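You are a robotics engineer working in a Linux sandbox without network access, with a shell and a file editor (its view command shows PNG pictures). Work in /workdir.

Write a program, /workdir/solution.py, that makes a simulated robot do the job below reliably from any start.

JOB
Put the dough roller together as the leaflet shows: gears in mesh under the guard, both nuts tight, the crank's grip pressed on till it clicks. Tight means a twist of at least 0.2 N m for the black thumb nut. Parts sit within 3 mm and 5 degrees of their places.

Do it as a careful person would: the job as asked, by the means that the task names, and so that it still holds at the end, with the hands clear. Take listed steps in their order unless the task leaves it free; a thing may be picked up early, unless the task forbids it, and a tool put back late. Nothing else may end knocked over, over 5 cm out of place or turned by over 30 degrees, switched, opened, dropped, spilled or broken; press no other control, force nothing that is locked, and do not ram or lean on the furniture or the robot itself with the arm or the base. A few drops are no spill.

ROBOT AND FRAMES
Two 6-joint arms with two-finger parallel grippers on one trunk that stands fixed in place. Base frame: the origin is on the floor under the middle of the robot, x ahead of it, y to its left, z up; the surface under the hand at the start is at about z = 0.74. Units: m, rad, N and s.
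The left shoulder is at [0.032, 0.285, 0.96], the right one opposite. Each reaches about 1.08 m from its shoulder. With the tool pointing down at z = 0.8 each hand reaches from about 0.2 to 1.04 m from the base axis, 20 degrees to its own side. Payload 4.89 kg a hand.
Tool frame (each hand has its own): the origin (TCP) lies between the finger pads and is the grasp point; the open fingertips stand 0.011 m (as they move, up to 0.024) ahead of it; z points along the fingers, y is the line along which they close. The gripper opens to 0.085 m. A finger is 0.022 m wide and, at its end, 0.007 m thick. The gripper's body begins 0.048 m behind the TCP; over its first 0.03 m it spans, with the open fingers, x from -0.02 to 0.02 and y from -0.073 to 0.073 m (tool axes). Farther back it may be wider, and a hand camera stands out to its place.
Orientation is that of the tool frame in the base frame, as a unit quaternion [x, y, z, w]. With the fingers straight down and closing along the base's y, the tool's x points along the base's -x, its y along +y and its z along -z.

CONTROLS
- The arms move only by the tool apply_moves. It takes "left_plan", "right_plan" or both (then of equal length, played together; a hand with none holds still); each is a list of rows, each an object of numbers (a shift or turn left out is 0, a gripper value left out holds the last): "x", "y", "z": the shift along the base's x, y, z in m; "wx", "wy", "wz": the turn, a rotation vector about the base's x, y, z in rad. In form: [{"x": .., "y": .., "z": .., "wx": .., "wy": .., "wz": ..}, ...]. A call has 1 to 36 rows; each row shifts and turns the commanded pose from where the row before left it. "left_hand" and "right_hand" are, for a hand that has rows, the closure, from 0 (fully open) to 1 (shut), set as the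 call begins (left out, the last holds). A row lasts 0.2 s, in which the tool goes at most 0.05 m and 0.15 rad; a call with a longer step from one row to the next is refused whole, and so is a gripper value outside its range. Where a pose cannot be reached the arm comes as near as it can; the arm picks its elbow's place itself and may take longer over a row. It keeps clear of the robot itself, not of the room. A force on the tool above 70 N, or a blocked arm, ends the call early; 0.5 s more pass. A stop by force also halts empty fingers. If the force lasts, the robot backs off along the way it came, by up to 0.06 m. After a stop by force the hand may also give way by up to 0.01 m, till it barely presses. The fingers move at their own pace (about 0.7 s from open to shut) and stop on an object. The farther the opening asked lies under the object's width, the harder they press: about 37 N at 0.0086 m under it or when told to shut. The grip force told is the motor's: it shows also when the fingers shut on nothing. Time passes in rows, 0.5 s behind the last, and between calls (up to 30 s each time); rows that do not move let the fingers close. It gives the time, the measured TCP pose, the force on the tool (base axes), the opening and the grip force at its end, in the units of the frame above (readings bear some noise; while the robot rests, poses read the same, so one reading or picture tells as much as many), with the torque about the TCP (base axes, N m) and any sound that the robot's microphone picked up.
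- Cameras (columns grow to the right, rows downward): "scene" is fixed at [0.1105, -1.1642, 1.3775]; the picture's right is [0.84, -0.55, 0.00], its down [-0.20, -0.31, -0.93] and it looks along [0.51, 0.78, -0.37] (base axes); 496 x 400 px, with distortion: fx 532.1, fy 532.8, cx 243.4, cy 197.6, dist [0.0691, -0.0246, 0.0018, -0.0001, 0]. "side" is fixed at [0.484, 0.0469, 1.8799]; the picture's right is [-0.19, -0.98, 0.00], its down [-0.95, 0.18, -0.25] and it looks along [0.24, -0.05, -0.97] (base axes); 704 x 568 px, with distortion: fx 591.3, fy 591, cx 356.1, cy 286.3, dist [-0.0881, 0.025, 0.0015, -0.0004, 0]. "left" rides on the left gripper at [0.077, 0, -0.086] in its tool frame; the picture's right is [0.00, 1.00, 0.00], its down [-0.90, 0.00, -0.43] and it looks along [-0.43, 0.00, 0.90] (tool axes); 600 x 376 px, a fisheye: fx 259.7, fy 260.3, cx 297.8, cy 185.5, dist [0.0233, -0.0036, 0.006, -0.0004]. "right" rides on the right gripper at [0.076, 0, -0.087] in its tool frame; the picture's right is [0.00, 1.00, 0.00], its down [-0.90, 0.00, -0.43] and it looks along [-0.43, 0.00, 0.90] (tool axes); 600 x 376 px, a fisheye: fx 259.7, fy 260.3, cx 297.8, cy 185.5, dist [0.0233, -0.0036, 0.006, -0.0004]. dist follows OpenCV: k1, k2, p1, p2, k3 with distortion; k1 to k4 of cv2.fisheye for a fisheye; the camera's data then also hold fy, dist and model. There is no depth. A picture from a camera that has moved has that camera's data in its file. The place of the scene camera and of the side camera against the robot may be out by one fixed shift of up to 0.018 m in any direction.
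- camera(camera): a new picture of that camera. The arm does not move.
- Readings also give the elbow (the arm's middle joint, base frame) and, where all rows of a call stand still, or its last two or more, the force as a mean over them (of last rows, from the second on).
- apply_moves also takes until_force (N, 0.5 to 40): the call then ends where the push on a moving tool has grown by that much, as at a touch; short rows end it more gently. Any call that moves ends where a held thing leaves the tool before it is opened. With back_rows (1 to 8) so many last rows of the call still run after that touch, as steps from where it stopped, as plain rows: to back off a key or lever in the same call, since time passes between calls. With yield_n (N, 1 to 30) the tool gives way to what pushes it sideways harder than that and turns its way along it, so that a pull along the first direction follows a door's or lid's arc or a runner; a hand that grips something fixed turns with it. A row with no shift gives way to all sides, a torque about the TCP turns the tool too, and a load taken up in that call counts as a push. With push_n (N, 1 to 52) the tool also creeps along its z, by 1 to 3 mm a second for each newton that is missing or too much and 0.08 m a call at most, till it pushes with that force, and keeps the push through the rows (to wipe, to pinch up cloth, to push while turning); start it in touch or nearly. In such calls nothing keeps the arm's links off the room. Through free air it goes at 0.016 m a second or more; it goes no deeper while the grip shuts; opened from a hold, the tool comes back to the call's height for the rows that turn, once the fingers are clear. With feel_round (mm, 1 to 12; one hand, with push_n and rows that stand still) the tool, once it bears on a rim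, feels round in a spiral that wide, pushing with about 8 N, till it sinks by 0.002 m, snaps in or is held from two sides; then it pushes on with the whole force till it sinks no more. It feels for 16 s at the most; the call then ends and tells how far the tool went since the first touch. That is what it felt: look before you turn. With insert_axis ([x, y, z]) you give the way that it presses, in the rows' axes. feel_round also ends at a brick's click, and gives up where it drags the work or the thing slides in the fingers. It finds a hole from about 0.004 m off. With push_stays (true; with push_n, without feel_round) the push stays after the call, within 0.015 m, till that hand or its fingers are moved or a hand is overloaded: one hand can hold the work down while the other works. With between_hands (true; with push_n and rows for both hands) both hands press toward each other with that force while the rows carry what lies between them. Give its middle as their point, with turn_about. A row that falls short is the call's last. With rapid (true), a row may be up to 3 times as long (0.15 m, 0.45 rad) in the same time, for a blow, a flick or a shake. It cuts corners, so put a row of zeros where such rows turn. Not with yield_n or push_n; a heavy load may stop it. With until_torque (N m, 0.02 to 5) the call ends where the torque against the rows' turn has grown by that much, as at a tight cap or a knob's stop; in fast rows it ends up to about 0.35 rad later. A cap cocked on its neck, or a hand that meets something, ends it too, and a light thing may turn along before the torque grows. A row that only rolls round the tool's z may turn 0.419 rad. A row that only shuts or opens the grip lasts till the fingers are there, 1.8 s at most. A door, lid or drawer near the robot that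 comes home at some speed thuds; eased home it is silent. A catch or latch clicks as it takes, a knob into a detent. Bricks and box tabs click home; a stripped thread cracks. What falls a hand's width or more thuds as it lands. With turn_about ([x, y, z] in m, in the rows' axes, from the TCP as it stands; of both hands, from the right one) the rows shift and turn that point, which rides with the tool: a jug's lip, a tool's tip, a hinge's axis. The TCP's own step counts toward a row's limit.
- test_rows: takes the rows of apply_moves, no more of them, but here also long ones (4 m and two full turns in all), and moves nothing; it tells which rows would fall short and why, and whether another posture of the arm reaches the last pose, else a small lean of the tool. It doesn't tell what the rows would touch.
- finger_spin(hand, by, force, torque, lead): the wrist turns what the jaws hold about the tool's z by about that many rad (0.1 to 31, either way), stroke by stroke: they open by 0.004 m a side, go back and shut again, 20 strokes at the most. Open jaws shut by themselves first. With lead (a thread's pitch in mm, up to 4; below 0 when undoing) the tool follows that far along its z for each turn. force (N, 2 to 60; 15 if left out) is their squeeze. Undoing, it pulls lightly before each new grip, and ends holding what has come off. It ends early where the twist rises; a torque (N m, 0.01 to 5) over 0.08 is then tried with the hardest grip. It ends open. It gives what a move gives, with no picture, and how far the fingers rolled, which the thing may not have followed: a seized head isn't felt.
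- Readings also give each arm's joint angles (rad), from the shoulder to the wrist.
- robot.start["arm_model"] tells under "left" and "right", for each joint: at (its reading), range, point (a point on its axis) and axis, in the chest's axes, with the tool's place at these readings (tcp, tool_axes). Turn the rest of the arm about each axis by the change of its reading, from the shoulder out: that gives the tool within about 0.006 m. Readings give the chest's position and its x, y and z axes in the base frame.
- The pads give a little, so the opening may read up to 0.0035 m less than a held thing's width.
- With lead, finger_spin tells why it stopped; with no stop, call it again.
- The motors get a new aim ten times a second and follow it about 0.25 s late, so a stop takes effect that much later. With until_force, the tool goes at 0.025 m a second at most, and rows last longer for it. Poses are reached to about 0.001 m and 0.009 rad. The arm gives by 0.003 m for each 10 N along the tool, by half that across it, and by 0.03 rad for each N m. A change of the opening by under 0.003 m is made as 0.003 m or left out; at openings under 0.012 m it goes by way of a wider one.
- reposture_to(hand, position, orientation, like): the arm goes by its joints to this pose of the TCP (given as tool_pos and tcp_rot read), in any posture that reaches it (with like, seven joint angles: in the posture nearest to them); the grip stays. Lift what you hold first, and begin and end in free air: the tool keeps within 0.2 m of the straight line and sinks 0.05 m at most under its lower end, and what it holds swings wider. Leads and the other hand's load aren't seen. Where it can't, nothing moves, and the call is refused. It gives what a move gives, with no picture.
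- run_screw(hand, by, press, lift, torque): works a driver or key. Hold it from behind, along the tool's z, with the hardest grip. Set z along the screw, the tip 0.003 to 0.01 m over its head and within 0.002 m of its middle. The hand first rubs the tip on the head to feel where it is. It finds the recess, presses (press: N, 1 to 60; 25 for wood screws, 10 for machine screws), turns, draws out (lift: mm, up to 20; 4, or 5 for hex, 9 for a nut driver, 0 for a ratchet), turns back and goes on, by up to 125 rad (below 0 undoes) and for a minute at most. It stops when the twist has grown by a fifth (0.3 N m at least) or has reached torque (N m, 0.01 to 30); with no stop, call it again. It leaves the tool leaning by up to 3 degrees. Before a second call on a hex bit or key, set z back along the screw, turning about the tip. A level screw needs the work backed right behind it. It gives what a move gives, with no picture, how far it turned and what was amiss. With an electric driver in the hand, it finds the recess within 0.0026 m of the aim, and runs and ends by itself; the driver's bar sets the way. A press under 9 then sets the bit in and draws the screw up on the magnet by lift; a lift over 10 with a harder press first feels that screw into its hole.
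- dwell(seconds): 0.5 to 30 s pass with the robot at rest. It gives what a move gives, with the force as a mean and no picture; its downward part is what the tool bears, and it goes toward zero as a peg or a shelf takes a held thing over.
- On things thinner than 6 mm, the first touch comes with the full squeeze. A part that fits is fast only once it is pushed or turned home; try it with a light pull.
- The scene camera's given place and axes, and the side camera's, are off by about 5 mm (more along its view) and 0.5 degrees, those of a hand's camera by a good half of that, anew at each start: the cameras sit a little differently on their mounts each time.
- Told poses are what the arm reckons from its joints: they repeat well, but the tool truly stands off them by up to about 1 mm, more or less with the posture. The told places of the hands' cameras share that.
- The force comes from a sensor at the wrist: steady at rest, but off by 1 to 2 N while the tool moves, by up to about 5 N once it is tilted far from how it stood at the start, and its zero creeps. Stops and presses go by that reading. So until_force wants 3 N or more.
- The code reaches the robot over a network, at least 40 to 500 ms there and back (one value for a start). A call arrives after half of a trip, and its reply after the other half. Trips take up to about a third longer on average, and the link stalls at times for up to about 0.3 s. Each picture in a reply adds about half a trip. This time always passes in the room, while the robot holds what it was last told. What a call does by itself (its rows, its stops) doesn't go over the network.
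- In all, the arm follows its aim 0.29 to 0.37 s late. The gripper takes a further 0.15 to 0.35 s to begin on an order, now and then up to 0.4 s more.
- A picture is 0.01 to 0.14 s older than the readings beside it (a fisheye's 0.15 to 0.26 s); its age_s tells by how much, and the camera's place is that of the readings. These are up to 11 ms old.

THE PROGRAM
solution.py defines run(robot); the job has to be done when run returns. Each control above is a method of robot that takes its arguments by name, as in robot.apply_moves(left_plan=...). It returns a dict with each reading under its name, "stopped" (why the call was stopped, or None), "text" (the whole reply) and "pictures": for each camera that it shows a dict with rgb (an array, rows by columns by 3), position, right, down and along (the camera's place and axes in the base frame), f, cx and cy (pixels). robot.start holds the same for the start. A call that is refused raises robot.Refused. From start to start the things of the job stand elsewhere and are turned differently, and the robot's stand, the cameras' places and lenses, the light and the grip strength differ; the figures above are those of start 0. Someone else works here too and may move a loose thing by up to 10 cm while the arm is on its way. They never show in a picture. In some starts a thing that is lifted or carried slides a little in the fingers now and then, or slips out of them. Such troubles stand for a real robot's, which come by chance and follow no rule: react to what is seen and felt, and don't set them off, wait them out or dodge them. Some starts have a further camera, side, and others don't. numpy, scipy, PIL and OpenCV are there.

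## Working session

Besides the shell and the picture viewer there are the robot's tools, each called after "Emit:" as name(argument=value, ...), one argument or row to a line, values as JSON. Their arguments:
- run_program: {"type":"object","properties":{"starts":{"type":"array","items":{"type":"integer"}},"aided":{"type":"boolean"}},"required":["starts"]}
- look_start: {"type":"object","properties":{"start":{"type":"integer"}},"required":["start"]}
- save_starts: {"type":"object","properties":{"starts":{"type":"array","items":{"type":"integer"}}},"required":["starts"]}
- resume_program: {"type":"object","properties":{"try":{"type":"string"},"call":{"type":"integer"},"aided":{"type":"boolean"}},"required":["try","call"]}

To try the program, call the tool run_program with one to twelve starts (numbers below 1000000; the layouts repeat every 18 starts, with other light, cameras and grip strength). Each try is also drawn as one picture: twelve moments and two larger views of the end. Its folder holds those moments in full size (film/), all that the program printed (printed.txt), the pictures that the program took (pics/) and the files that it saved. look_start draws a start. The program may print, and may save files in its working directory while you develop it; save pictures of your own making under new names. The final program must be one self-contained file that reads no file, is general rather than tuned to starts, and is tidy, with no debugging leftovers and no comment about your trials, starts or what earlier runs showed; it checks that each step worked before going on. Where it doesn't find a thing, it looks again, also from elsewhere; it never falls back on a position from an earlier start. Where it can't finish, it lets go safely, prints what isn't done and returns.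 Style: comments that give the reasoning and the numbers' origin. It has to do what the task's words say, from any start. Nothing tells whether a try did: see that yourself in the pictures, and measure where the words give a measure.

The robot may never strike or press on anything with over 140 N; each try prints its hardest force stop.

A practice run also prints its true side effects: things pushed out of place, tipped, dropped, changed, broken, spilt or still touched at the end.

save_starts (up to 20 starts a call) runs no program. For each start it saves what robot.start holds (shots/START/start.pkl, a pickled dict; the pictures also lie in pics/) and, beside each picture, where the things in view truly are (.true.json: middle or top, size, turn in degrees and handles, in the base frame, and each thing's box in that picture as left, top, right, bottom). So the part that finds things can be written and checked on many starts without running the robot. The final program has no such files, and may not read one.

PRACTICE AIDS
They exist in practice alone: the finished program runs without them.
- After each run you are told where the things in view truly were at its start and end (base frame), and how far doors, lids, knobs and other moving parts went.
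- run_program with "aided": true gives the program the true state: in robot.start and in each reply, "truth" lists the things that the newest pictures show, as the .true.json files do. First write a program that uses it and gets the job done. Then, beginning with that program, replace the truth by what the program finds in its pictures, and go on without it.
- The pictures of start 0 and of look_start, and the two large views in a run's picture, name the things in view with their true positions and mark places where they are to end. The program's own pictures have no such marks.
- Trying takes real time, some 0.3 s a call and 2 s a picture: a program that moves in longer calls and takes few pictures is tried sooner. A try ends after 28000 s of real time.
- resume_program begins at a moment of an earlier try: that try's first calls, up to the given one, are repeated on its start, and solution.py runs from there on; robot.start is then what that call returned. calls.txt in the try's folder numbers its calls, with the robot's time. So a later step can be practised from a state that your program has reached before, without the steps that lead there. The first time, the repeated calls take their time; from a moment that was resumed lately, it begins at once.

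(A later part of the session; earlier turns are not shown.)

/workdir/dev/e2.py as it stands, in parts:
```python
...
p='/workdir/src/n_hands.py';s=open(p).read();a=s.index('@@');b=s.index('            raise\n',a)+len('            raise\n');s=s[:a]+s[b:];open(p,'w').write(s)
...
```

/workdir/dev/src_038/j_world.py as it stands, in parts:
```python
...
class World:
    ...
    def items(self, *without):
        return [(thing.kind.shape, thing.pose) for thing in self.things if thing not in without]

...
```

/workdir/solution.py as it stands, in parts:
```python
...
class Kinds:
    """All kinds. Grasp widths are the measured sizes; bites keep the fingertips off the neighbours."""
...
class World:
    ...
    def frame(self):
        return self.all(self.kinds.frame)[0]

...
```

Emit:
run_program(
  starts=[134,135,137,138,139,140,141,142,144,145,146,148],
)

```text
start 134: the program ran to its end; ended at 1988 s after 591 calls; force stops 0; side effects: none; picture: runs/039_start134/film.png
truly, at the start (base frame, m): blue roller frame middle [0.422, 0.084, 0.833], turned 180.0 degrees; long drive roller middle [0.522, 0.389, 0.769], turned 45.0 degrees; short top roller middle [0.585, 0.353, 0.769], turned 48.0 degrees; top plate middle [0.418, -0.136, 0.76], turned -90.0 degrees; red gear guard middle [0.71, -0.102, 0.813], turned 124.0 degrees; bronze bearing block middle [0.285, -0.104, 0.758], turned 97.0 degrees; black keeper block middle [0.753, -0.171, 0.753], turned -98.0 degrees; white dough table middle [0.685, 0.085, 0.798], turned -117.0 degrees; bronze bearing block middle [0.657, -0.36, 0.758], turned 78.0 degrees; black keeper block middle [0.465, -0.413, 0.753], turned 74.0 degrees; white dough table middle [0.547, -0.215, 0.798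], turned -102.0 degrees; roller crank middle [0.396, 0.268, 0.76], turned 95.0 degrees; black thumb nut middle [0.334, 0.519, 0.747], turned 64.0 degrees; black thumb nut middle [0.274, 0.354, 0.747], turned 152.0 degrees; walnut crank grip middle [0.427, 0.399, 0.751], turned 77.0 degrees; beech parts board middle [0.418, -0.181, 0.754], turned -90.0 degrees
truly, at the end (base frame, m): blue roller frame middle [0.422, 0.084, 0.833], turned 180.0 degrees; long drive roller middle [0.44, 0.084, 0.838], turned 89.0 degrees; short top roller middle [0.43, 0.083, 0.874], turned -90.0 degrees; top plate middle [0.438, 0.083, 0.911], turned 0.0 degrees; red gear guard middle [0.331, 0.084, 0.828], turned 180.0 degrees; bronze bearing block middle [0.356, 0.084, 0.863], turned 179.0 degrees; black keeper block middle [0.356, 0.084, 0.894], turned 0.0 degrees; white dough table middle [0.439, 0.144, 0.813], turned -180.0 degrees; bronze bearing block middle [0.52, 0.083, 0.863], turned 179.0 degrees; black keeper block middle [0.52, 0.083, 0.894], turned 180.0 degrees; white dough table middle [0.438, 0.023, 0.813], turned 0.0 degrees; roller crank middle [0.553, 0.082, 0.805], turned -52.0 degrees; black thumb nut middle [0.356, 0.104, 0.922], turned 105.0 degrees; black thumb nut middle [0.52, 0.063, 0.922], turned -120.0 degrees; walnut crank grip middle [0.57, 0.082, 0.77], turned -91.0 degrees
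The dough roller is put together.

start 135: the program ran to its end; ended at 1886 s after 555 calls; force stops 0; side effects: none; picture: runs/039_start135/film.png
truly, at the start (base frame, m): blue roller frame middle [0.768, 0.033, 0.833], turned 83.0 degrees; long drive roller middle [0.789, 0.362, 0.769], turned 52.0 degrees; short top roller middle [0.856, 0.334, 0.769], turned 54.0 degrees; top plate middle [0.694, -0.231, 0.76], turned -94.0 degrees; red gear guard middle [0.568, -0.144, 0.813], turned -65.0 degrees; bronze bearing block middle [0.594, -0.005, 0.758], turned 109.0 degrees; black keeper block middle [0.913, -0.442, 0.753], turned -59.0 degrees; white dough table middle [0.794, -0.201, 0.798], turned -90.0 degrees; bronze bearing block middle [0.948, -0.152, 0.758], turned 89.0 degrees; black keeper block middle [0.708, -0.495, 0.753], turned -144.0 degrees; white dough table middle [0.846, -0.356, 0.798], turned 3.0 degrees; roller crank middle [0.611, 0.243, 0.76], turned -91.0 degrees; black thumb nut middle [0.538, 0.214, 0.747], turned -163.0 degrees; black thumb nut middle [0.613, 0.051, 0.747], turned -166.0 degrees; walnut crank grip middle [0.555, 0.42, 0.751], turned -93.0 degrees; beech parts board middle [0.691, -0.276, 0.754], turned -94.0 degrees
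truly, at the end (base frame, m): blue roller frame middle [0.767, 0.033, 0.833], turned 83.0 degrees; long drive roller middle [0.765, 0.015, 0.838], turned -7.0 degrees; short top roller middle [0.767, 0.026, 0.874], turned -7.0 degrees; top plate middle [0.766, 0.016, 0.911], turned -97.0 degrees; red gear guard middle [0.779, 0.123, 0.828], turned 83.0 degrees; bronze bearing block middle [0.775, 0.099, 0.863], turned -97.0 degrees; black keeper block middle [0.756, -0.065, 0.894], turned 84.0 degrees; white dough table middle [0.825, 0.01, 0.813], turned 83.0 degrees; bronze bearing block middle [0.756, -0.065, 0.863], turned -97.0 degrees; black keeper block middle [0.775, 0.098, 0.894], turned 83.0 degrees; white dough table middle [0.706, 0.024, 0.813], turned -96.0 degrees; roller crank middle [0.753, -0.097, 0.805], turned 174.0 degrees; black thumb nut middle [0.736, -0.062, 0.922], turned 53.0 degrees; black thumb nut middle [0.795, 0.096, 0.922], turned -176.0 degrees; walnut crank grip middle [0.752, -0.114, 0.77], turned -7.0 degrees
The dough roller is put together.

start 137: the program ran to its end; ended at 2241 s after 639 calls; force stops 0; side effects: none; picture: runs/039_start137/film.png
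truly, at the start (base frame, m): blue roller frame middle [0.792, -0.007, 0.833], turned -94.0 degrees; long drive roller middle [0.843, 0.329, 0.769], turned 51.0 degrees; short top roller middle [0.91, 0.299, 0.769], turned 53.0 degrees; top plate middle [0.755, -0.265, 0.76], turned -90.0 degrees; red gear guard middle [0.734, -0.541, 0.813], turned 91.0 degrees; bronze bearing block middle [0.605, -0.035, 0.758], turned 7.0 degrees; black keeper block middle [0.645, -0.191, 0.753], turned 178.0 degrees; white dough table middle [0.998, -0.205, 0.798], turned 166.0 degrees; bronze bearing block middle [0.591, -0.355, 0.758], turned -121.0 degrees; black keeper block middle [0.692, -0.484, 0.753], turned 169.0 degrees; white dough table middle [0.944, -0.365, 0.798], turned -24.0 degrees; roller crank middle [0.731, 0.2, 0.76], turned -113.0 degrees; black thumb nut middle [0.82, 0.169, 0.747], turned 22.0 degrees; black thumb nut middle [0.574, 0.045, 0.747], turned 171.0 degrees; walnut crank grip middle [0.656, 0.17, 0.751], turned -82.0 degrees; beech parts board middle [0.755, -0.31, 0.754], turned -90.0 degrees
truly, at the end (base frame, m): blue roller frame middle [0.792, -0.007, 0.833], turned -94.0 degrees; long drive roller middle [0.793, 0.011, 0.838], turned -4.0 degrees; short top roller middle [0.793, 0.001, 0.874], turned 176.0 degrees; top plate middle [0.793, 0.008, 0.911], turned -94.0 degrees; red gear guard middle [0.786, -0.098, 0.828], turned -94.0 degrees; bronze bearing block middle [0.798, 0.091, 0.863], turned -94.0 degrees; black keeper block middle [0.799, 0.09, 0.894], turned 86.0 degrees; white dough table middle [0.733, 0.012, 0.813], turned 86.0 degrees; bronze bearing block middle [0.788, -0.073, 0.863], turned -94.0 degrees; black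 keeper block middle [0.788, -0.073, 0.894], turned 86.0 degrees; white dough table middle [0.853, 0.004, 0.813], turned 86.0 degrees; roller crank middle [0.8, 0.123, 0.805], turned 174.0 degrees; black thumb nut middle [0.818, 0.089, 0.922], turned -139.0 degrees; black thumb nut middle [0.767, -0.072, 0.922], turned 151.0 degrees; walnut crank grip middle [0.802, 0.14, 0.77], turned 176.0 degrees
The dough roller is put together.

start 138: the program ran to its end; ended at 2458 s after 745 calls; force stops 0; side effects: none; picture: runs/039_start138/film.png
truly, at the start (base frame, m): blue roller frame middle [0.751, 0.099, 0.833], turned 163.0 degrees; long drive roller middle [0.852, 0.413, 0.769], turned 56.0 degrees; short top roller middle [0.922, 0.39, 0.769], turned 59.0 degrees; top plate middle [0.821, -0.173, 0.76], turned -86.0 degrees; red gear guard middle [0.719, -0.335, 0.751], turned 60.0 degrees; bronze bearing block middle [0.554, 0.169, 0.758], turned 82.0 degrees; black keeper block middle [0.732, -0.156, 0.753], turned 63.0 degrees; white dough table middle [0.957, -0.039, 0.798], turned 105.0 degrees; bronze bearing block middle [0.625, -0.385, 0.758], turned 91.0 degrees; black keeper block middle [0.644, -0.264, 0.753], turned -80.0 degrees; white dough table middle [0.957, -0.26, 0.798], turned -73.0 degrees; roller crank middle [0.687, 0.41, 0.76], turned 177.0 degrees; black thumb nut middle [0.74, 0.315, 0.747], turned -110.0 degrees; black thumb nut middle [0.578, 0.439, 0.747], turned -66.0 degrees; walnut crank grip middle [0.749, 0.5, 0.751], turned -108.0 degrees; beech parts board middle [0.824, -0.218, 0.754], turned -86.0 degrees
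truly, at the end (base frame, m): blue roller frame middle [0.726, 0.109, 0.833], turned 84.0 degrees; long drive roller middle [0.723, 0.091, 0.838], turned -6.0 degrees; short top roller middle [0.725, 0.101, 0.874], turned 174.0 degrees; top plate middle [0.724, 0.092, 0.911], turned 84.0 degrees; red gear guard middle [0.736, 0.199, 0.828], turned 84.0 degrees; bronze bearing block middle [0.733, 0.174, 0.863], turned 84.0 degrees; black keeper block middle [0.734, 0.174, 0.894], turned 83.0 degrees; white dough table middle [0.784, 0.086, 0.813], turned 83.0 degrees; bronze bearing block middle [0.715, 0.011, 0.863], turned 84.0 degrees; black keeper block middle [0.715, 0.011, 0.894], turned -96.0 degrees; white dough table middle [0.665, 0.1, 0.813], turned -96.0 degrees; roller crank middle [0.712, -0.021, 0.805], turned 175.0 degrees; black thumb nut middle [0.753, 0.172, 0.922], turned -104.0 degrees; black thumb nut middle [0.695, 0.014, 0.922], turned 99.0 degrees; walnut crank grip middle [0.71, -0.038, 0.77], turned -6.0 degrees
The dough roller is put together.

start 139: the program ran to its end; ended at 2003 s after 577 calls; force stops 0; side effects: none; picture: runs/039_start139/film.png
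truly, at the start (base frame, m): blue roller frame middle [0.782, 0.064, 0.833], turned -178.0 degrees; long drive roller middle [0.794, 0.313, 0.769], turned 66.0 degrees; short top roller middle [0.866, 0.301, 0.769], turned 68.0 degrees; top plate middle [0.711, -0.3, 0.76], turned -79.0 degrees; red gear guard middle [0.823, -0.095, 0.813], turned -17.0 degrees; bronze bearing block middle [0.619, -0.078, 0.758], turned -38.0 degrees; black keeper block middle [1.017, -0.259, 0.753], turned -175.0 degrees; white dough table middle [0.955, -0.047, 0.798], turned 83.0 degrees; bronze bearing block middle [0.598, -0.181, 0.758], turned 65.0 degrees; black keeper block middle [0.575, -0.285, 0.753], turned -146.0 degrees; white dough table middle [0.93, -0.473, 0.798], turned 3.0 degrees; roller crank middle [0.651, 0.336, 0.76], turned -38.0 degrees; black thumb nut middle [0.595, 0.25, 0.747], turned 137.0 degrees; black thumb nut middle [0.741, -0.103, 0.747], turned 85.0 degrees; walnut crank grip middle [0.939, 0.341, 0.751], turned 3.0 degrees; beech parts board middle [0.719, -0.345, 0.754], turned -79.0 degrees
truly, at the end (base frame, m): blue roller frame middle [0.734, 0.07, 0.833], turned -107.0 degrees; long drive roller middle [0.739, 0.088, 0.838], turned -17.0 degrees; short top roller middle [0.737, 0.077, 0.874], turned 163.0 degrees; top plate middle [0.739, 0.085, 0.911], turned -108.0 degrees; red gear guard middle [0.707, -0.017, 0.828], turned -107.0 degrees; bronze bearing block middle [0.764, 0.164, 0.863], turned -107.0 degrees; black keeper block middle [0.763, 0.163, 0.894], turned -107.0 degrees; white dough table middle [0.682, 0.103, 0.813], turned 73.0 degrees; bronze bearing block middle [0.715, 0.007, 0.863], turned -107.0 degrees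; black keeper block middle [0.714, 0.007, 0.894], turned -108.0 degrees; white dough table middle [0.796, 0.067, 0.813], turned 73.0 degrees; roller crank middle [0.774, 0.195, 0.805], turned 161.0 degrees; black thumb nut middle [0.783, 0.158, 0.922], turned 26.0 degrees; black thumb nut middle [0.696, 0.013, 0.922], turned 92.0 degrees; walnut crank grip middle [0.779, 0.211, 0.77], turned 162.0 degrees
The dough roller is put together.

start 140: the program ran to its end; ended at 1800 s after 537 calls; force stops 0; side effects: none; picture: runs/039_start140/film.png
truly, at the start (base frame, m): blue roller frame middle [0.763, -0.06, 0.833], turned -85.0 degrees; long drive roller middle [0.819, 0.217, 0.769], turned 68.0 degrees; short top roller middle [0.892, 0.209, 0.769], turned 71.0 degrees; top plate middle [0.775, -0.345, 0.76], turned -87.0 degrees; red gear guard middle [0.648, -0.452, 0.813], turned -155.0 degrees; bronze bearing block middle [1.006, -0.176, 0.758], turned -64.0 degrees; black keeper block middle [0.619, -0.202, 0.753], turned 156.0 degrees; white dough table middle [0.95, -0.283, 0.798], turned -64.0 degrees; bronze bearing block middle [0.584, -0.105, 0.758], turned 173.0 degrees; black keeper block middle [0.558, -0.282, 0.753], turned -119.0 degrees; white dough table middle [0.992, -0.444, 0.798], turned -24.0 degrees; roller crank middle [0.721, 0.134, 0.76], turned -178.0 degrees; black thumb nut middle [0.695, 0.355, 0.747], turned -6.0 degrees; black thumb nut middle [0.831, 0.397, 0.747], turned 64.0 degrees; walnut crank grip middle [0.607, 0.093, 0.751], turned 17.0 degrees; beech parts board middle [0.855, 0.215, 0.748], turned -87.0 degrees
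truly, at the end (base frame, m): blue roller frame middle [0.763, -0.06, 0.833], turned -85.0 degrees; long drive roller middle [0.761, -0.042, 0.838], turned 5.0 degrees; short top roller middle [0.763, -0.053, 0.874], turned -175.0 degrees; top plate middle [0.761, -0.044, 0.911], turned -85.0 degrees; red gear guard middle [0.772, -0.151, 0.828], turned -85.0 degrees; bronze bearing block middle [0.754, 0.038, 0.863], turned -85.0 degrees; black keeper block middle [0.769, -0.126, 0.894], turned 95.0 degrees; white dough table middle [0.703, -0.05, 0.813], turned -85.0 degrees; bronze bearing block middle [0.77, -0.126, 0.863], turned -85.0 degrees; black keeper block middle [0.754, 0.037, 0.894], turned -85.0 degrees; white dough table middle [0.822, -0.039, 0.813], turned 95.0 degrees; roller crank middle [0.752, 0.07, 0.805], turned -176.0 degrees; black thumb nut middle [0.774, 0.039, 0.922], turned -170.0 degrees; black thumb nut middle [0.749, -0.128, 0.922], turned -134.0 degrees; walnut crank grip middle [0.751, 0.087, 0.77], turned -175.0 degrees
The dough roller is put together.

start 141: the program ran to its end; ended at 1801 s after 539 calls; force stops 0; side effects: none; picture: runs/039_start141/film.png
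truly, at the start (base frame, m): blue roller frame middle [0.782, -0.064, 0.833], turned -89.0 degrees; long drive roller middle [0.838, 0.234, 0.769], turned 54.0 degrees; short top roller middle [0.906, 0.209, 0.769], turned 57.0 degrees; top plate middle [0.763, -0.324, 0.76], turned -92.0 degrees; red gear guard middle [0.613, -0.385, 0.813], turned -103.0 degrees; bronze bearing block middle [0.633, -0.094, 0.758], turned -158.0 degrees; black keeper block middle [0.613, -0.464, 0.753], turned -59.0 degrees; white dough table middle [0.989, -0.25, 0.798], turned 171.0 degrees; bronze bearing block middle [0.637, 0.019, 0.758], turned 37.0 degrees; black keeper block middle [0.686, -0.451, 0.753], turned 164.0 degrees; white dough table middle [0.909, -0.439, 0.798], turned -23.0 degrees; roller crank middle [0.739, 0.19, 0.76], turned -64.0 degrees; black thumb nut middle [0.708, 0.337, 0.747], turned 137.0 degrees; black thumb nut middle [0.584, 0.107, 0.747], turned 151.0 degrees; walnut crank grip middle [0.649, 0.093, 0.751], turned -78.0 degrees; beech parts board middle [0.762, -0.369, 0.754], turned -92.0 degrees
truly, at the end (base frame, m): blue roller frame middle [0.782, -0.064, 0.833], turned -89.0 degrees; long drive roller middle [0.781, -0.046, 0.838], turned 1.0 degrees; short top roller middle [0.782, -0.056, 0.874], turned -179.0 degrees; top plate middle [0.782, -0.048, 0.911], turned -89.0 degrees; red gear guard middle [0.783, -0.155, 0.828], turned -90.0 degrees; bronze bearing block middle [0.781, 0.034, 0.863], turned -89.0 degrees; black keeper block middle [0.781, 0.034, 0.894], turned -89.0 degrees; white dough table middle [0.722, -0.048, 0.813], turned -89.0 degrees; bronze bearing block middle [0.783, -0.13, 0.863], turned -89.0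 degrees; black keeper block middle [0.782, -0.129, 0.894], turned -89.0 degrees; white dough table middle [0.842, -0.048, 0.813], turned 91.0 degrees; roller crank middle [0.78, 0.067, 0.805], turned 179.0 degrees; black thumb nut middle [0.801, 0.034, 0.922], turned 162.0 degrees; black thumb nut middle [0.762, -0.13, 0.922], turned 176.0 degrees; walnut crank grip middle [0.781, 0.084, 0.77], turned -180.0 degrees
The dough roller is put together.

start 142: the program ran to its end; ended at 2047 s after 622 calls; force stops 0; side effects: none; picture: runs/039_start142/film.png
truly, at the start (base frame, m): blue roller frame middle [0.678, -0.07, 0.833], turned -93.0 degrees; long drive roller middle [0.662, 0.298, 0.769], turned 75.0 degrees; short top roller middle [0.734, 0.298, 0.769], turned 78.0 degrees; top plate middle [0.65, -0.353, 0.76], turned -91.0 degrees; red gear guard middle [0.77, -0.425, 0.813], turned -81.0 degrees; bronze bearing block middle [0.922, -0.226, 0.758], turned -51.0 degrees; black keeper block middle [0.514, -0.303, 0.753], turned 2.0 degrees; white dough table middle [0.735, -0.309, 0.798], turned -96.0 degrees; bronze bearing block middle [0.908, -0.479, 0.758], turned -113.0 degrees; black keeper block middle [0.463, -0.191, 0.753], turned -159.0 degrees; white dough table middle [0.532, -0.45, 0.798], turned 131.0 degrees; roller crank middle [0.66, 0.126, 0.76], turned -14.0 degrees; black thumb nut middle [0.557, 0.288, 0.747], turned 59.0 degrees; black thumb nut middle [0.74, 0.136, 0.747], turned -178.0 degrees; walnut crank grip middle [0.524, -0.156, 0.751], turned -124.0 degrees; beech parts board middle [0.649, -0.398, 0.754], turned -91.0 degrees
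truly, at the end (base frame, m): blue roller frame middle [0.678, -0.07, 0.833], turned -93.0 degrees; long drive roller middle [0.679, -0.052, 0.838], turned -4.0 degrees; short top roller middle [0.678, -0.064, 0.874], turned -3.0 degrees; top plate middle [0.679, -0.055, 0.911], turned -93.0 degrees; red gear guard middle [0.674, -0.162, 0.828], turned -93.0 degrees; bronze bearing block middle [0.683, 0.028, 0.863], turned -93.0 degrees; black keeper block middle [0.683, 0.027, 0.894], turned 87.0 degrees; white dough table middle [0.739, -0.058, 0.813], turned 87.0 degrees; bronze bearing block middle [0.675, -0.136, 0.863], turned -93.0 degrees; black keeper block middle [0.675, -0.136, 0.894], turned 88.0 degrees; white dough table middle [0.619, -0.052, 0.813], turned -93.0 degrees; roller crank middle [0.685, 0.06, 0.805], turned 141.0 degrees; black thumb nut middle [0.703, 0.026, 0.922], turned -96.0 degrees; black thumb nut middle [0.655, -0.135, 0.922], turned -84.0 degrees; walnut crank grip middle [0.685, 0.077, 0.77], turned 177.0 degrees
The dough roller is put together.

start 144: the program ran to its end; ended at 1995 s after 590 calls; force stops 0; side effects: none; picture: runs/039_start144/film.png
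truly, at the start (base frame, m): blue roller frame middle [0.799, 0.034, 0.833], turned -1.0 degrees; long drive roller middle [0.77, 0.283, 0.769], turned 64.0 degrees; short top roller middle [0.842, 0.27, 0.769], turned 67.0 degrees; top plate middle [0.711, -0.354, 0.76], turned -95.0 degrees; red gear guard middle [0.906, -0.511, 0.813], turned -80.0 degrees; bronze bearing block middle [0.593, -0.309, 0.758], turned -124.0 degrees; black keeper block middle [0.605, -0.22, 0.753], turned 166.0 degrees; white dough table middle [0.859, -0.218, 0.798], turned -93.0 degrees; bronze bearing block middle [0.683, -0.113, 0.758], turned -99.0 degrees; black keeper block middle [0.881, -0.386, 0.753], turned -50.0 degrees; white dough table middle [1.008, -0.308, 0.798], turned 37.0 degrees; roller crank middle [0.581, 0.243, 0.76], turned 114.0 degrees; black thumb nut middle [0.915, 0.298, 0.747], turned -135.0 degrees; black thumb nut middle [0.66, 0.212, 0.747], turned -103.0 degrees; walnut crank grip middle [0.619, 0.106, 0.751], turned 172.0 degrees; beech parts board middle [0.806, 0.279, 0.748], turned -92.0 degrees
truly, at the end (base frame, m): blue roller frame middle [0.757, 0.006, 0.833], turned -30.0 degrees; long drive roller middle [0.742, 0.016, 0.838], turned -120.0 degrees; short top roller middle [0.751, 0.009, 0.874], turned 60.0 degrees; top plate middle [0.744, 0.014, 0.911], turned -30.0 degrees; red gear guard middle [0.836, -0.04, 0.828], turned -31.0 degrees; bronze bearing block middle [0.815, -0.027, 0.863], turned 150.0 degrees; black keeper block middle [0.815, -0.027, 0.894], turned -30.0 degrees; white dough table middle [0.774, 0.066, 0.813], turned 150.0 degrees; bronze bearing block middle [0.673, 0.055, 0.863], turned 150.0 degrees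; black keeper block middle [0.673, 0.055, 0.894], turned -30.0 degrees; white dough table middle [0.713, -0.038, 0.813], turned 150.0 degrees; roller crank middle [0.644, 0.072, 0.805], turned 61.0 degrees; black thumb nut middle [0.804, -0.044, 0.922], turned 6.0 degrees; black thumb nut middle [0.683, 0.073, 0.922], turned -78.0 degrees; walnut crank grip middle [0.629, 0.08, 0.77], turned -120.0 degrees
The dough roller is put together.

start 145: the program ran to its end; ended at 2112 s after 654 calls; force stops 0; side effects: none; picture: runs/039_start145/film.png
truly, at the start (base frame, m): blue roller frame middle [0.667, 0.027, 0.833], turned 2.0 degrees; long drive roller middle [0.666, 0.283, 0.769], turned 57.0 degrees; short top roller middle [0.735, 0.261, 0.769], turned 60.0 degrees; top plate middle [0.651, -0.32, 0.76], turned -89.0 degrees; red gear guard middle [0.446, -0.421, 0.813], turned -140.0 degrees; bronze bearing block middle [0.783, -0.167, 0.758], turned 173.0 degrees; black keeper block middle [0.448, -0.117, 0.753], turned 26.0 degrees; white dough table middle [0.881, -0.167, 0.798], turned 38.0 degrees; bronze bearing block middle [0.536, -0.177, 0.758], turned 126.0 degrees; black keeper block middle [0.441, -0.221, 0.753], turned 39.0 degrees; white dough table middle [0.901, -0.451, 0.798], turned -95.0 degrees; roller crank middle [0.566, 0.401, 0.76], turned -79.0 degrees; black thumb nut middle [0.509, 0.289, 0.747], turned 2.0 degrees; black thumb nut middle [0.594, 0.309, 0.747], turned 175.0 degrees; walnut crank grip middle [0.518, 0.217, 0.751], turned 108.0 degrees; beech parts board middle [0.701, 0.275, 0.748], turned -98.0 degrees
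truly, at the end (base frame, m): blue roller frame middle [0.667, 0.027, 0.833], turned 2.0 degrees; long drive roller middle [0.649, 0.026, 0.838], turned -88.0 degrees; short top roller middle [0.66, 0.026, 0.874], turned 92.0 degrees; top plate middle [0.651, 0.025, 0.911], turned -178.0 degrees; red gear guard middle [0.758, 0.03, 0.828], turned 2.0 degrees; bronze bearing block middle [0.569, 0.022, 0.863], turned 2.0 degrees; black keeper block middle [0.733, 0.03, 0.894], turned -178.0 degrees; white dough table middle [0.653, -0.034, 0.813], turned -178.0 degrees; bronze bearing block middle [0.733, 0.029, 0.863], turned -178.0 degrees; black keeper block middle [0.57, 0.023, 0.894], turned 2.0 degrees; white dough table middle [0.649, 0.086, 0.813], turned -177.0 degrees; roller crank middle [0.537, 0.021, 0.805], turned 93.0 degrees; black thumb nut middle [0.734, 0.009, 0.922], turned 85.0 degrees; black thumb nut middle [0.568, 0.043, 0.922], turned 141.0 degrees; walnut crank grip middle [0.519, 0.019, 0.77], turned 92.0 degrees
The dough roller is put together.

start 146: the program ran to its end; ended at 2239 s after 685 calls; force stops 0; side effects: none; picture: runs/039_start146/film.png
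truly, at the start (base frame, m): blue roller frame middle [0.759, 0.041, 0.833], turned 94.0 degrees; long drive roller middle [0.803, 0.351, 0.769], turned 77.0 degrees; short top roller middle [0.876, 0.354, 0.769], turned 79.0 degrees; top plate middle [0.708, -0.291, 0.76], turned -88.0 degrees; red gear guard middle [0.833, -0.284, 0.813], turned 73.0 degrees; bronze bearing block middle [0.616, -0.198, 0.758], turned -82.0 degrees; black keeper block middle [0.605, -0.448, 0.753], turned -86.0 degrees; white dough table middle [0.981, 0.029, 0.798], turned -2.0 degrees; bronze bearing block middle [0.907, -0.066, 0.758], turned 129.0 degrees; black keeper block middle [0.947, -0.252, 0.753], turned 159.0 degrees; white dough table middle [0.965, -0.432, 0.798], turned 175.0 degrees; roller crank middle [0.583, 0.047, 0.76], turned 82.0 degrees; black thumb nut middle [0.595, 0.127, 0.747], turned -31.0 degrees; black thumb nut middle [0.63, 0.379, 0.747], turned 173.0 degrees; walnut crank grip middle [0.565, 0.221, 0.751], turned -9.0 degrees; beech parts board middle [0.71, -0.336, 0.754], turned -88.0 degrees
truly, at the end (base frame, m): blue roller frame middle [0.759, 0.041, 0.833], turned 94.0 degrees; long drive roller middle [0.76, 0.022, 0.838], turned -176.0 degrees; short top roller middle [0.76, 0.033, 0.874], turned -176.0 degrees; top plate middle [0.76, 0.024, 0.911], turned -86.0 degrees; red gear guard middle [0.754, 0.132, 0.828], turned 94.0 degrees; bronze bearing block middle [0.755, 0.107, 0.863], turned -86.0 degrees; black keeper block middle [0.755, 0.106, 0.894], turned -86.0 degrees; white dough table middle [0.82, 0.029, 0.813], turned -86.0 degrees; bronze bearing block middle [0.766, -0.057, 0.863], turned 94.0 degrees; black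 keeper block middle [0.766, -0.057, 0.894], turned -86.0 degrees; white dough table middle [0.701, 0.021, 0.813], turned 94.0 degrees; roller crank middle [0.768, -0.09, 0.805], turned -2.0 degrees; black thumb nut middle [0.746, -0.058, 0.922], turned -137.0 degrees; black thumb nut middle [0.775, 0.108, 0.922], turned 39.0 degrees; walnut crank grip middle [0.769, -0.107, 0.77], turned 4.0 degrees
The dough roller is put together.

start 148: the program ran to its end; ended at 2566 s after 785 calls; force stops 0; side effects: none; picture: runs/039_start148/film.png
truly, at the start (base frame, m): blue roller frame middle [0.84, 0.218, 0.833], turned 102.0 degrees; long drive roller middle [0.726, 0.489, 0.769], turned 87.0 degrees; short top roller middle [0.797, 0.505, 0.769], turned 90.0 degrees; top plate middle [0.768, -0.046, 0.76], turned -90.0 degrees; red gear guard middle [0.663, -0.003, 0.813], turned 174.0 degrees; bronze bearing block middle [0.58, -0.015, 0.758], turned 148.0 degrees; black keeper block middle [0.57, -0.115, 0.753], turned -114.0 degrees; white dough table middle [0.948, -0.221, 0.798], turned 103.0 degrees; bronze bearing block middle [0.687, 0.114, 0.758], turned 30.0 degrees; black keeper block middle [0.738, -0.274, 0.753], turned -99.0 degrees; white dough table middle [0.591, -0.292, 0.798], turned 102.0 degrees; roller crank middle [0.72, 0.687, 0.76], turned 47.0 degrees; black thumb nut middle [0.646, 0.258, 0.747], turned 51.0 degrees; black thumb nut middle [0.632, 0.415, 0.747], turned 86.0 degrees; walnut crank grip middle [0.565, 0.164, 0.751], turned 167.0 degrees; beech parts board middle [0.768, -0.091, 0.754], turned -90.0 degrees
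truly, at the end (base frame, m): blue roller frame middle [0.854, 0.237, 0.833], turned 64.0 degrees; long drive roller middle [0.846, 0.221, 0.838], turned -26.0 degrees; short top roller middle [0.851, 0.23, 0.874], turned 154.0 degrees; top plate middle [0.847, 0.223, 0.911], turned -116.0 degrees; red gear guard middle [0.894, 0.319, 0.828], turned 63.0 degrees; bronze bearing block middle [0.81, 0.15, 0.863], turned -116.0 degrees; black keeper block middle [0.81, 0.15, 0.894], turned 63.0 degrees; white dough table middle [0.9, 0.197, 0.813], turned 64.0 degrees; bronze bearing block middle [0.883, 0.297, 0.863], turned 63.0 degrees; black keeper block middle [0.884, 0.296, 0.894], turned -116.0 degrees; white dough table middle [0.793, 0.249, 0.813], turned 64.0 degrees; roller crank middle [0.796, 0.12, 0.805], turned 163.0 degrees; black thumb nut middle [0.792, 0.159, 0.922], turned 10.0 degrees; black thumb nut middle [0.901, 0.288, 0.922], turned 100.0 degrees; walnut crank grip middle [0.788, 0.105, 0.77], turned 154.0 degrees
The dough roller is put together.
```

```bash
cd /workdir; cat src/*.py | grep -v "#DBG" | cmp - solution.py && echo "solution.py is the final build"; ls runs/039_start138; head -c 1200 runs/039_start138/calls.txt; echo; cat runs/039_start138/printed.txt | head -5
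for d in runs/039_*; do echo "$d left_tool=$(grep -c 'left the tool' $d/calls.txt) torque=$(grep -c 'rose to the torque' $d/calls.txt) snap=$(grep -ciE 'snap|click' $d/calls.txt) thud=$(grep -ci thud $d/calls.txt) spins=$(grep -c finger_spin $d/calls.txt)"; done
```

```text
solution.py is the final build
calls.txt
film
film.png
pics
printed.txt
solution.py
1 2.2 s apply_moves
2 4.0 s apply_moves
3 8.2 s apply_moves
4 10.9 s apply_moves
5 11.2 s camera
6 14.8 s apply_moves
7 15.0 s camera
8 18.2 s apply_moves
9 18.4 s camera
10 26.6 s apply_moves
11 27.9 s apply_moves
12 28.1 s camera
13 32.0 s apply_moves
14 32.2 s camera
15 35.5 s apply_moves
16 35.6 s camera
17 40.5 s apply_moves
18 43.3 s apply_moves
19 43.5 s camera
20 47.1 s apply_moves
21 47.3 s camera
22 50.8 s apply_moves
23 51.0 s camera
24 59.0 s apply_moves
25 60.4 s apply_moves
26 60.6 s camera
27 64.4 s apply_moves
28 64.6 s camera
29 67.9 s apply_moves
30 68.0 s camera
31 78.2 s apply_moves
32 78.3 s camera
33 84.0 s apply_moves
34 84.2 s camera
35 92.2 s apply_moves
36 93.8 s apply_moves
37 94.0 s camera
38 97.9 s apply_moves
39 98.0 s camera
40 103.5 s apply_moves
41 103.7 s camera
42 111.8 s apply_moves
43 113.1 s apply_moves
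44 113.3 s camera
45 120.2 s apply_moves
46 126.8 s apply_moves
47 127.0 s camera
48 132.0 s apply_moves
49 132.2 s camera
50 138.3 s apply_moves
51 138.4 s camera
52 142.5 s apply_moves
53 142.7 s camera
54 148.3 s apply_moves
55 148.5 s camera
56 153.0 s apply_moves
57 153.2 s camera
58 157.4 s apply_moves
59 157.6 s camera
60 164.9 s apply_mo
The dough roller is put together.
runs/039_start134 left_tool=0 torque=0 snap=0 thud=0 spins=6
runs/039_start135 left_tool=0 torque=0 snap=0 thud=0 spins=6
runs/039_start137 left_tool=0 torque=0 snap=0 thud=0 spins=6
runs/039_start138 left_tool=0 torque=0 snap=0 thud=0 spins=6
runs/039_start139 left_tool=0 torque=0 snap=0 thud=0 spins=6
runs/039_start140 left_tool=0 torque=0 snap=0 thud=0 spins=6
runs/039_start141 left_tool=0 torque=0 snap=0 thud=0 spins=6
runs/039_start142 left_tool=0 torque=0 snap=0 thud=0 spins=6
runs/039_start144 left_tool=0 torque=0 snap=0 thud=0 spins=6
runs/039_start145 left_tool=0 torque=0 snap=0 thud=0 spins=6
runs/039_start146 left_tool=0 torque=0 snap=0 thud=0 spins=6
runs/039_start148 left_tool=0 torque=0 snap=0 thud=0 spins=6
```

View /workdir/runs/039_start148/film.png

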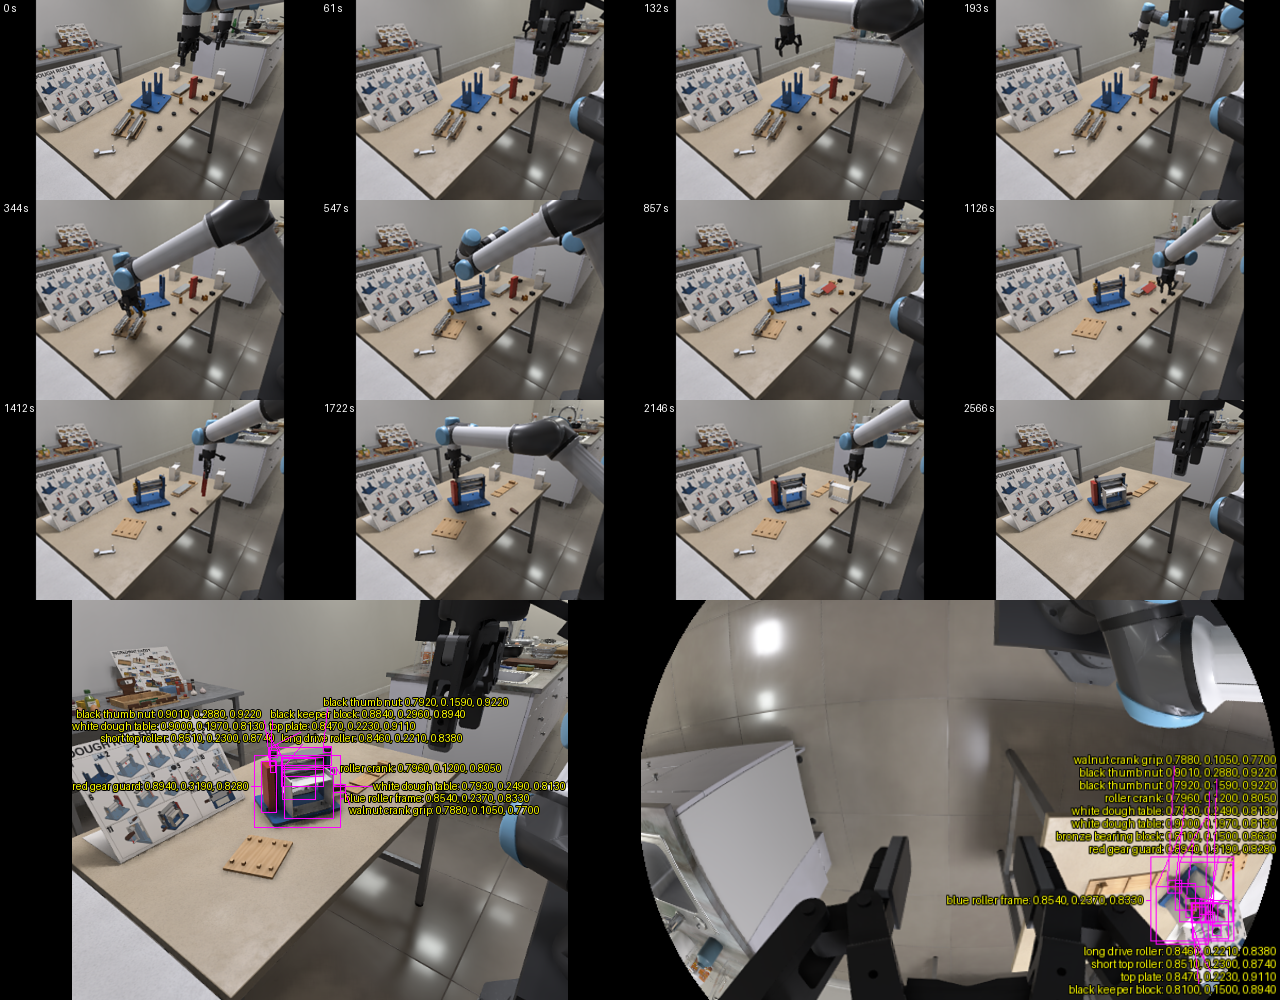

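```bash
cd /workdir/dev; cat > fin.py <<'EOF'
import numpy as np
# true end middles (mm) from the run's report: frame x y yaw; drive, top, plate, guard, 2 bronze, 2 keeper, 2 table, 2 nut, crank, grip
D={134:"422 84 180|440 84|430 83|438 83|331 84|356 84|520 83|356 84|520 83|439 144|438 23|356 104|520 63|553 82|570 82",
135:"767 33 83|765 15|767 26|766 16|779 123|775 99|756 -65|756 -65|775 98|825 10|706 24|736 -62|795 96|753 -97|752 -114",
137:"792 -7 -94|793 11|793 1|793 8|786 -98|798 91|788 -73|799 90|788 -73|733 12|853 4|818 89|767 -72|800 123|802 140",
138:"726 109 84|723 91|725 101|724 92|736 199|733 174|715 11|734 174|715 11|784 86|665 100|753 172|695 14|712 -21|710 -38",
139:"734 70 -107|739 88|737 77|739 85|707 -17|764 164|715 7|763 163|714 7|682 103|796 67|783 158|696 13|774 195|779 211",
140:"763 -60 -85|761 -42|763 -53|761 -44|772 -151|754 38|770 -126|769 -126|754 37|703 -50|822 -39|774 39|749 -128|752 70|751 87",
141:"782 -64 -89|781 -46|782 -56|782 -48|783 -155|781 34|783 -130|781 34|782 -129|722 -48|842 -48|801 34|762 -130|780 67|781 84",
142:"678 -70 -93|679 -52|678 -64|679 -55|674 -162|683 28|675 -136|683 27|675 -136|739 -58|619 -52|703 26|655 -135|685 60|685 77",
144:"757 6 -30|742 16|751 9|744 14|836 -40|815 -27|673 55|815 -27|673 55|774 66|713 -38|804 -44|683 73|644 72|629 80",
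145:"667 27 2|649 26|660 26|651 25|758 30|569 22|733 29|733 30|570 23|653 -34|649 86|734 9|568 43|537 21|519 19",
146:"759 41 94|760 22|760 33|760 24|754 132|755 107|766 -57|755 106|766 -57|820 29|701 21|746 -58|775 108|768 -90|769 -107",
148:"854 237 64|846 221|851 230|847 223|894 319|810 150|883 297|810 150|884 296|900 197|793 249|792 159|901 288|796 120|788 105"}
names="drive top plate guard bronze- bronze+ keeper- keeper+ table- table+ nut- nut+ crank grip".split()
A=[]
for s,t in D.items():
    r=[list(map(float,p.split())) for p in t.split('|')];a=np.radians(r[0][2]);R=np.array([[np.cos(a),-np.sin(a)],[np.sin(a),np.cos(a)]])
    P=(np.array(r[1:])-r[0][:2])@R+(16,0)
    for k,ax in((4,0),(6,0),(8,1),(10,0)): P[k:k+2]=P[k:k+2][np.argsort(P[k:k+2,ax])]
    A.append(P)
A=np.array(A);N=np.array([(-2,0),(8,0),(0,0),(107,0),(-82,0),(82,0),(-82,0),(82,0),(0,-60),(0,60),(-82,20),(82,-20),(-114.5,0),(-131.5,0)])
for k,n in enumerate(names): print(f'{n:8} mean {A[:,k].mean(0).round(1)}  worst off {np.linalg.norm(A[:,k]-N[k],axis=1).max():.1f} mm')
EOF
python3 fin.py; ls ../runs/039_start148/pics | head -6; ls ../runs/039_start148/pics | wc -l; cat ../runs/039_start148/pics/$(ls ../runs/039_start148/pics | grep json | sed -n 40p) | head -c 900; echo; grep -vE "apply_moves$|camera$|finger_spin$" ../runs/039_start*/calls.txt | head
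```

```text
drive    mean [-2.2  0. ]  worst off 1.2 mm
top      mean [8.6 0. ]  worst off 2.0 mm
plate    mean [-0. -0.]  worst off 1.5 mm
guard    mean [107.2  -0.2]  worst off 1.4 mm
bronze-  mean [-82.1   0.1]  worst off 1.6 mm
bronze+  mean [82.1  0.2]  worst off 1.3 mm
keeper-  mean [-81.7   0.2]  worst off 1.5 mm
keeper+  mean [81.9 -0.2]  worst off 1.5 mm
table-   mean [ -0.  -59.8]  worst off 1.4 mm
table+   mean [ 0.4 60.1]  worst off 1.1 mm
nut-     mean [-81.8  20.3]  worst off 1.7 mm
nut+     mean [ 82.  -20.1]  worst off 1.2 mm
crank    mean [-114.7    0.2]  worst off 2.1 mm
grip     mean [-131.8    0.2]  worst off 3.0 mm
000_left.json
000_left.png
000_right.json
000_right.png
000_scene.json
000_scene.png
418
{"position": [0.7438, 0.0983, 0.9752], "right": [-0.2085, 0.978, 0.0045], "down": [0.5561, 0.1148, 0.8232], "along": [0.8046, 0.1742, -0.5678], "f": 259.7, "cx": 297.8, "cy": 185.5, "fy": 260.3, "dist": [0.0233, -0.0036, 0.006, -0.0004], "model": "fisheye", "age_s": 0.215}
```

```bash
cd /workdir/dev; cat >> fin.py <<'EOF'
print()
for s,P in zip(D,A):
    idx=[0,3,4,5,6,7,8,9,10,11];p,n=P[idx],N[idx];pc,nc=p-p.mean(0),n-n.mean(0)
    a=np.arctan2((pc[:,0]*nc[:,1]-pc[:,1]*nc[:,0]).sum(),(pc*nc).sum());R=np.array([[np.cos(a),-np.sin(a)],[np.sin(a),np.cos(a)]])
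    Q=(P-p.mean(0))@R.T+n.mean(0);e=np.linalg.norm(Q-N,axis=1)
    print(s,f'turn fix {np.degrees(a):.2f}','grip raw',(P[-1]-N[-1]).round(1),'refined',(Q[-1]-N[-1]).round(1),'worst',names[e.argmax()],e.max().round(1))
EOF
python3 fin.py | tail -12
cat > retry.py <<'EOF'
import sys,glob,json,os,numpy as np
exec(open('/workdir/solution.py').read());K=Kinds();d0=0.25+0.6*K.frame.shape.radius
exec(open('fin.py').read().split('names=')[0])
def load(run):
    calls=[l.split() for l in open(run+'/calls.txt')];cams=[(int(c[0]),float(c[1])) for c in calls if c[-1]=='camera']
    fs=sorted(f for f in glob.glob(run+'/pics/*.json') if not os.path.basename(f).startswith('000'))
    return cams,fs
for s,t in D.items():
    run=f'/workdir/runs/039_start{s}';cams,fs=load(run);x,y,_=map(float,t.split('|')[0].split());mid=np.array([x/1e3,y/1e3,.833])
    hits=[];wide=[]
    for (c,tm),f in zip(cams,fs):
        j=json.load(open(f));p=np.array(j['position']);ray=np.cos(np.radians(12))*np.array(j['along'])-np.sin(np.radians(12))*np.array(j['down'])
        if np.linalg.norm(p+d0*ray-mid)<0.012: hits.append((os.path.basename(f)[:3],int(tm)))
        el=np.degrees(np.arcsin(-ray[2]))
        if tm>250 and min(abs(el-60),abs(el-75),abs(el-88))<1 and 0.73<(p+0.36*ray)[2]<0.93 and np.linalg.norm(p+0.33*ray-mid)>0.01: wide.append((os.path.basename(f)[:3],int(tm)))
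    print(s,len(cams),len(fs),'frame looks',hits,'\n     searches',wide)
EOF
python3 retry.py
```

```text
134 turn fix 0.34 grip raw [-0.5  2. ] refined [-0.4  0.8] worst crank 0.9
135 turn fix -0.21 grip raw [-0.2 -3. ] refined [-0.1 -2. ] worst grip 2.0
137 turn fix -0.25 grip raw [ 0.2 -0.3] refined [-0.2  0.4] worst keeper- 0.8
138 turn fix 0.48 grip raw [-0.4  0.5] refined [-0.  -0.7] worst drive 0.9
139 turn fix 0.37 grip raw [-0.5  1.8] refined [-0.4  0.6] worst drive 1.0
140 turn fix -0.35 grip raw [0.  0.9] refined [-0.3  1.5] worst grip 1.5
141 turn fix 0.55 grip raw [-0.5  1.6] refined [-0.4  0.3] worst keeper+ 1.0
142 turn fix -0.19 grip raw [ 0.3 -0.7] refined [-0.1 -0.5] worst top 1.6
144 turn fix 0.21 grip raw [-0.4  0.1] refined [-0.8 -0.8] worst top 1.2
145 turn fix -0.25 grip raw [-0.7 -2.8] refined [-0.8 -1.8] worst grip 2.0
146 turn fix 0.24 grip raw [-0.8  0.3] refined [-0.6  0.2] worst drive 1.0
148 turn fix 0.46 grip raw [-0.1  1.5] refined [-0.4 -0.2] worst keeper+ 1.0
134 153 153 frame looks [('555', 1680), ('557', 1686)] 
     searches [('559', 1689), ('561', 1695), ('563', 1699), ('571', 1738), ('573', 1744), ('575', 1747)]
135 143 143 frame looks [] 
     searches []
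137 171 171 frame looks [('181', 469), ('184', 476), ('216', 563), ('219', 571)] 
     searches [('186', 479), ('188', 485), ('190', 490), ('222', 584), ('224', 591), ('226', 595), ('233', 640), ('236', 646), ('238', 655)]
138 181 181 frame looks [('130', 323), ('133', 330), ('558', 1737), ('560', 1744)] 
     searches []
139 147 147 frame looks [('127', 328), ('130', 333)] 
     searches []
140 138 138 frame looks [('314', 777)] 
     searches [('174', 427)]
141 140 140 frame looks [('305', 736)] 
     searches []
142 162 162 frame looks [('316', 787)] 
     searches [('335', 832)]
144 152 152 frame looks [('127', 317), ('129', 323)] 
     searches [('579', 1783), ('581', 1789), ('583', 1797)]
145 175 175 frame looks [('136', 317), ('138', 322), ('547', 1639), ('549', 1643)] 
     searches [('145', 334), ('147', 340), ('149', 348), ('563', 1692), ('565', 1698), ('567', 1701)]
146 175 175 frame looks [('261', 651), ('264', 658)] 
     searches [('270', 672), ('272', 679), ('274', 683)]
148 205 205 frame looks [('132', 319), ('135', 324), ('175', 414), ('177', 419), ('260', 649), ('262', 655)] 
     searches [('184', 430), ('186', 436), ('188', 440), ('195', 454), ('197', 460), ('199', 465), ('277', 728), ('279', 734), ('281', 738), ('293', 769), ('295', 775), ('297', 781), ('464', 1267), ('466', 1272), ('468', 1277)]/workdir/dev/retry.py:14: RuntimeWarning: invalid value encountered in arcsin
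  el=np.degrees(np.arcsin(-ray[2]))
```

```bash
cd /workdir/dev; cat > mont.py <<'EOF'
import glob,os,cv2,numpy as np
ev=[(134,555,[559,565]),(137,181,[186,192]),(137,216,[222,240]),(138,558,[562,564]),(145,136,[145,151]),(145,547,[563,569]),(146,261,[270,276]),(148,175,[184,201]),(148,260,[277,283])]
rows=[]
for s,c,after in ev:
    run=f'/workdir/runs/039_start{s}';fs=sorted(glob.glob(run+'/pics/*.png'));n=np.array([int(os.path.basename(f)[:3]) for f in fs]);k=np.where(n==c)[0][0]
    pick=[k-2,k-1]+[np.argmax(n>=a) for a in after];ims=[]
    for i in pick:
        im=cv2.resize(cv2.imread(fs[i]),(450,282));cv2.putText(im,f'{s}:{os.path.basename(fs[i])[:-4]}',(4,18),0,.6,(0,255,255),2);ims.append(im)
    rows.append(np.hstack(ims));calls=[l.split() for l in open(run+'/calls.txt')]
    print(s,c,' '.join(f'{x[0]}{x[-1][0]}@{float(x[1]):.0f}' for x in calls[n[k-2]-1:c]))
cv2.imwrite('ev1.png',np.vstack(rows[:5]));cv2.imwrite('ev2.png',np.vstack(rows[5:]))
EOF
python3 mont.py
```

```text
134 555 541a@1836 542a@1844 543a@1846 544a@1848 545c@1848 546a@1853 547a@1861 548a@1862 549a@1865 550a@1868 551a@1874 552a@1878 553a@1881 554a@1885 555a@1887
137 181 173a@548 174a@552 175a@553 176a@555 177a@558 178a@561 179a@564 180c@564 181a@571
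137 216 200a@667 201c@667 202a@675 203c@675 204a@704 205a@707 206a@715 207a@717 208c@717 209a@719 210a@722 211a@724 212a@728 213a@734 214c@734 215a@737 216a@739
138 558 547a@1879 548c@1879 549a@1882 550a@1888 551c@1888 552a@1889 553a@1892 554a@1895 555a@1898 556a@1906 557a@1909 558c@1909
145 136 129a@372 130a@375 131a@378 132a@385 133c@385 134a@393 135a@395 136c@396
145 547 534a@1807 535a@1813 536c@1813 537a@1814 538a@1817 539a@1819 540a@1822 541a@1830 542c@1830 543a@1839 544c@1839 545a@1842 546a@1843 547a@1845
146 261 254c@739 255a@746 256c@746 257a@749 258a@754 259c@754 260a@756 261a@759
148 175 168c@494 169a@515 170a@522 171c@522 172a@524 173a@527 174a@529 175a@532
148 260 246c@758 247a@764 248a@770 249c@770 250a@775 251c@775 252a@781 253c@782 254a@814 255c@814 256a@820 257c@820 258a@857 259a@859 260a@865
```

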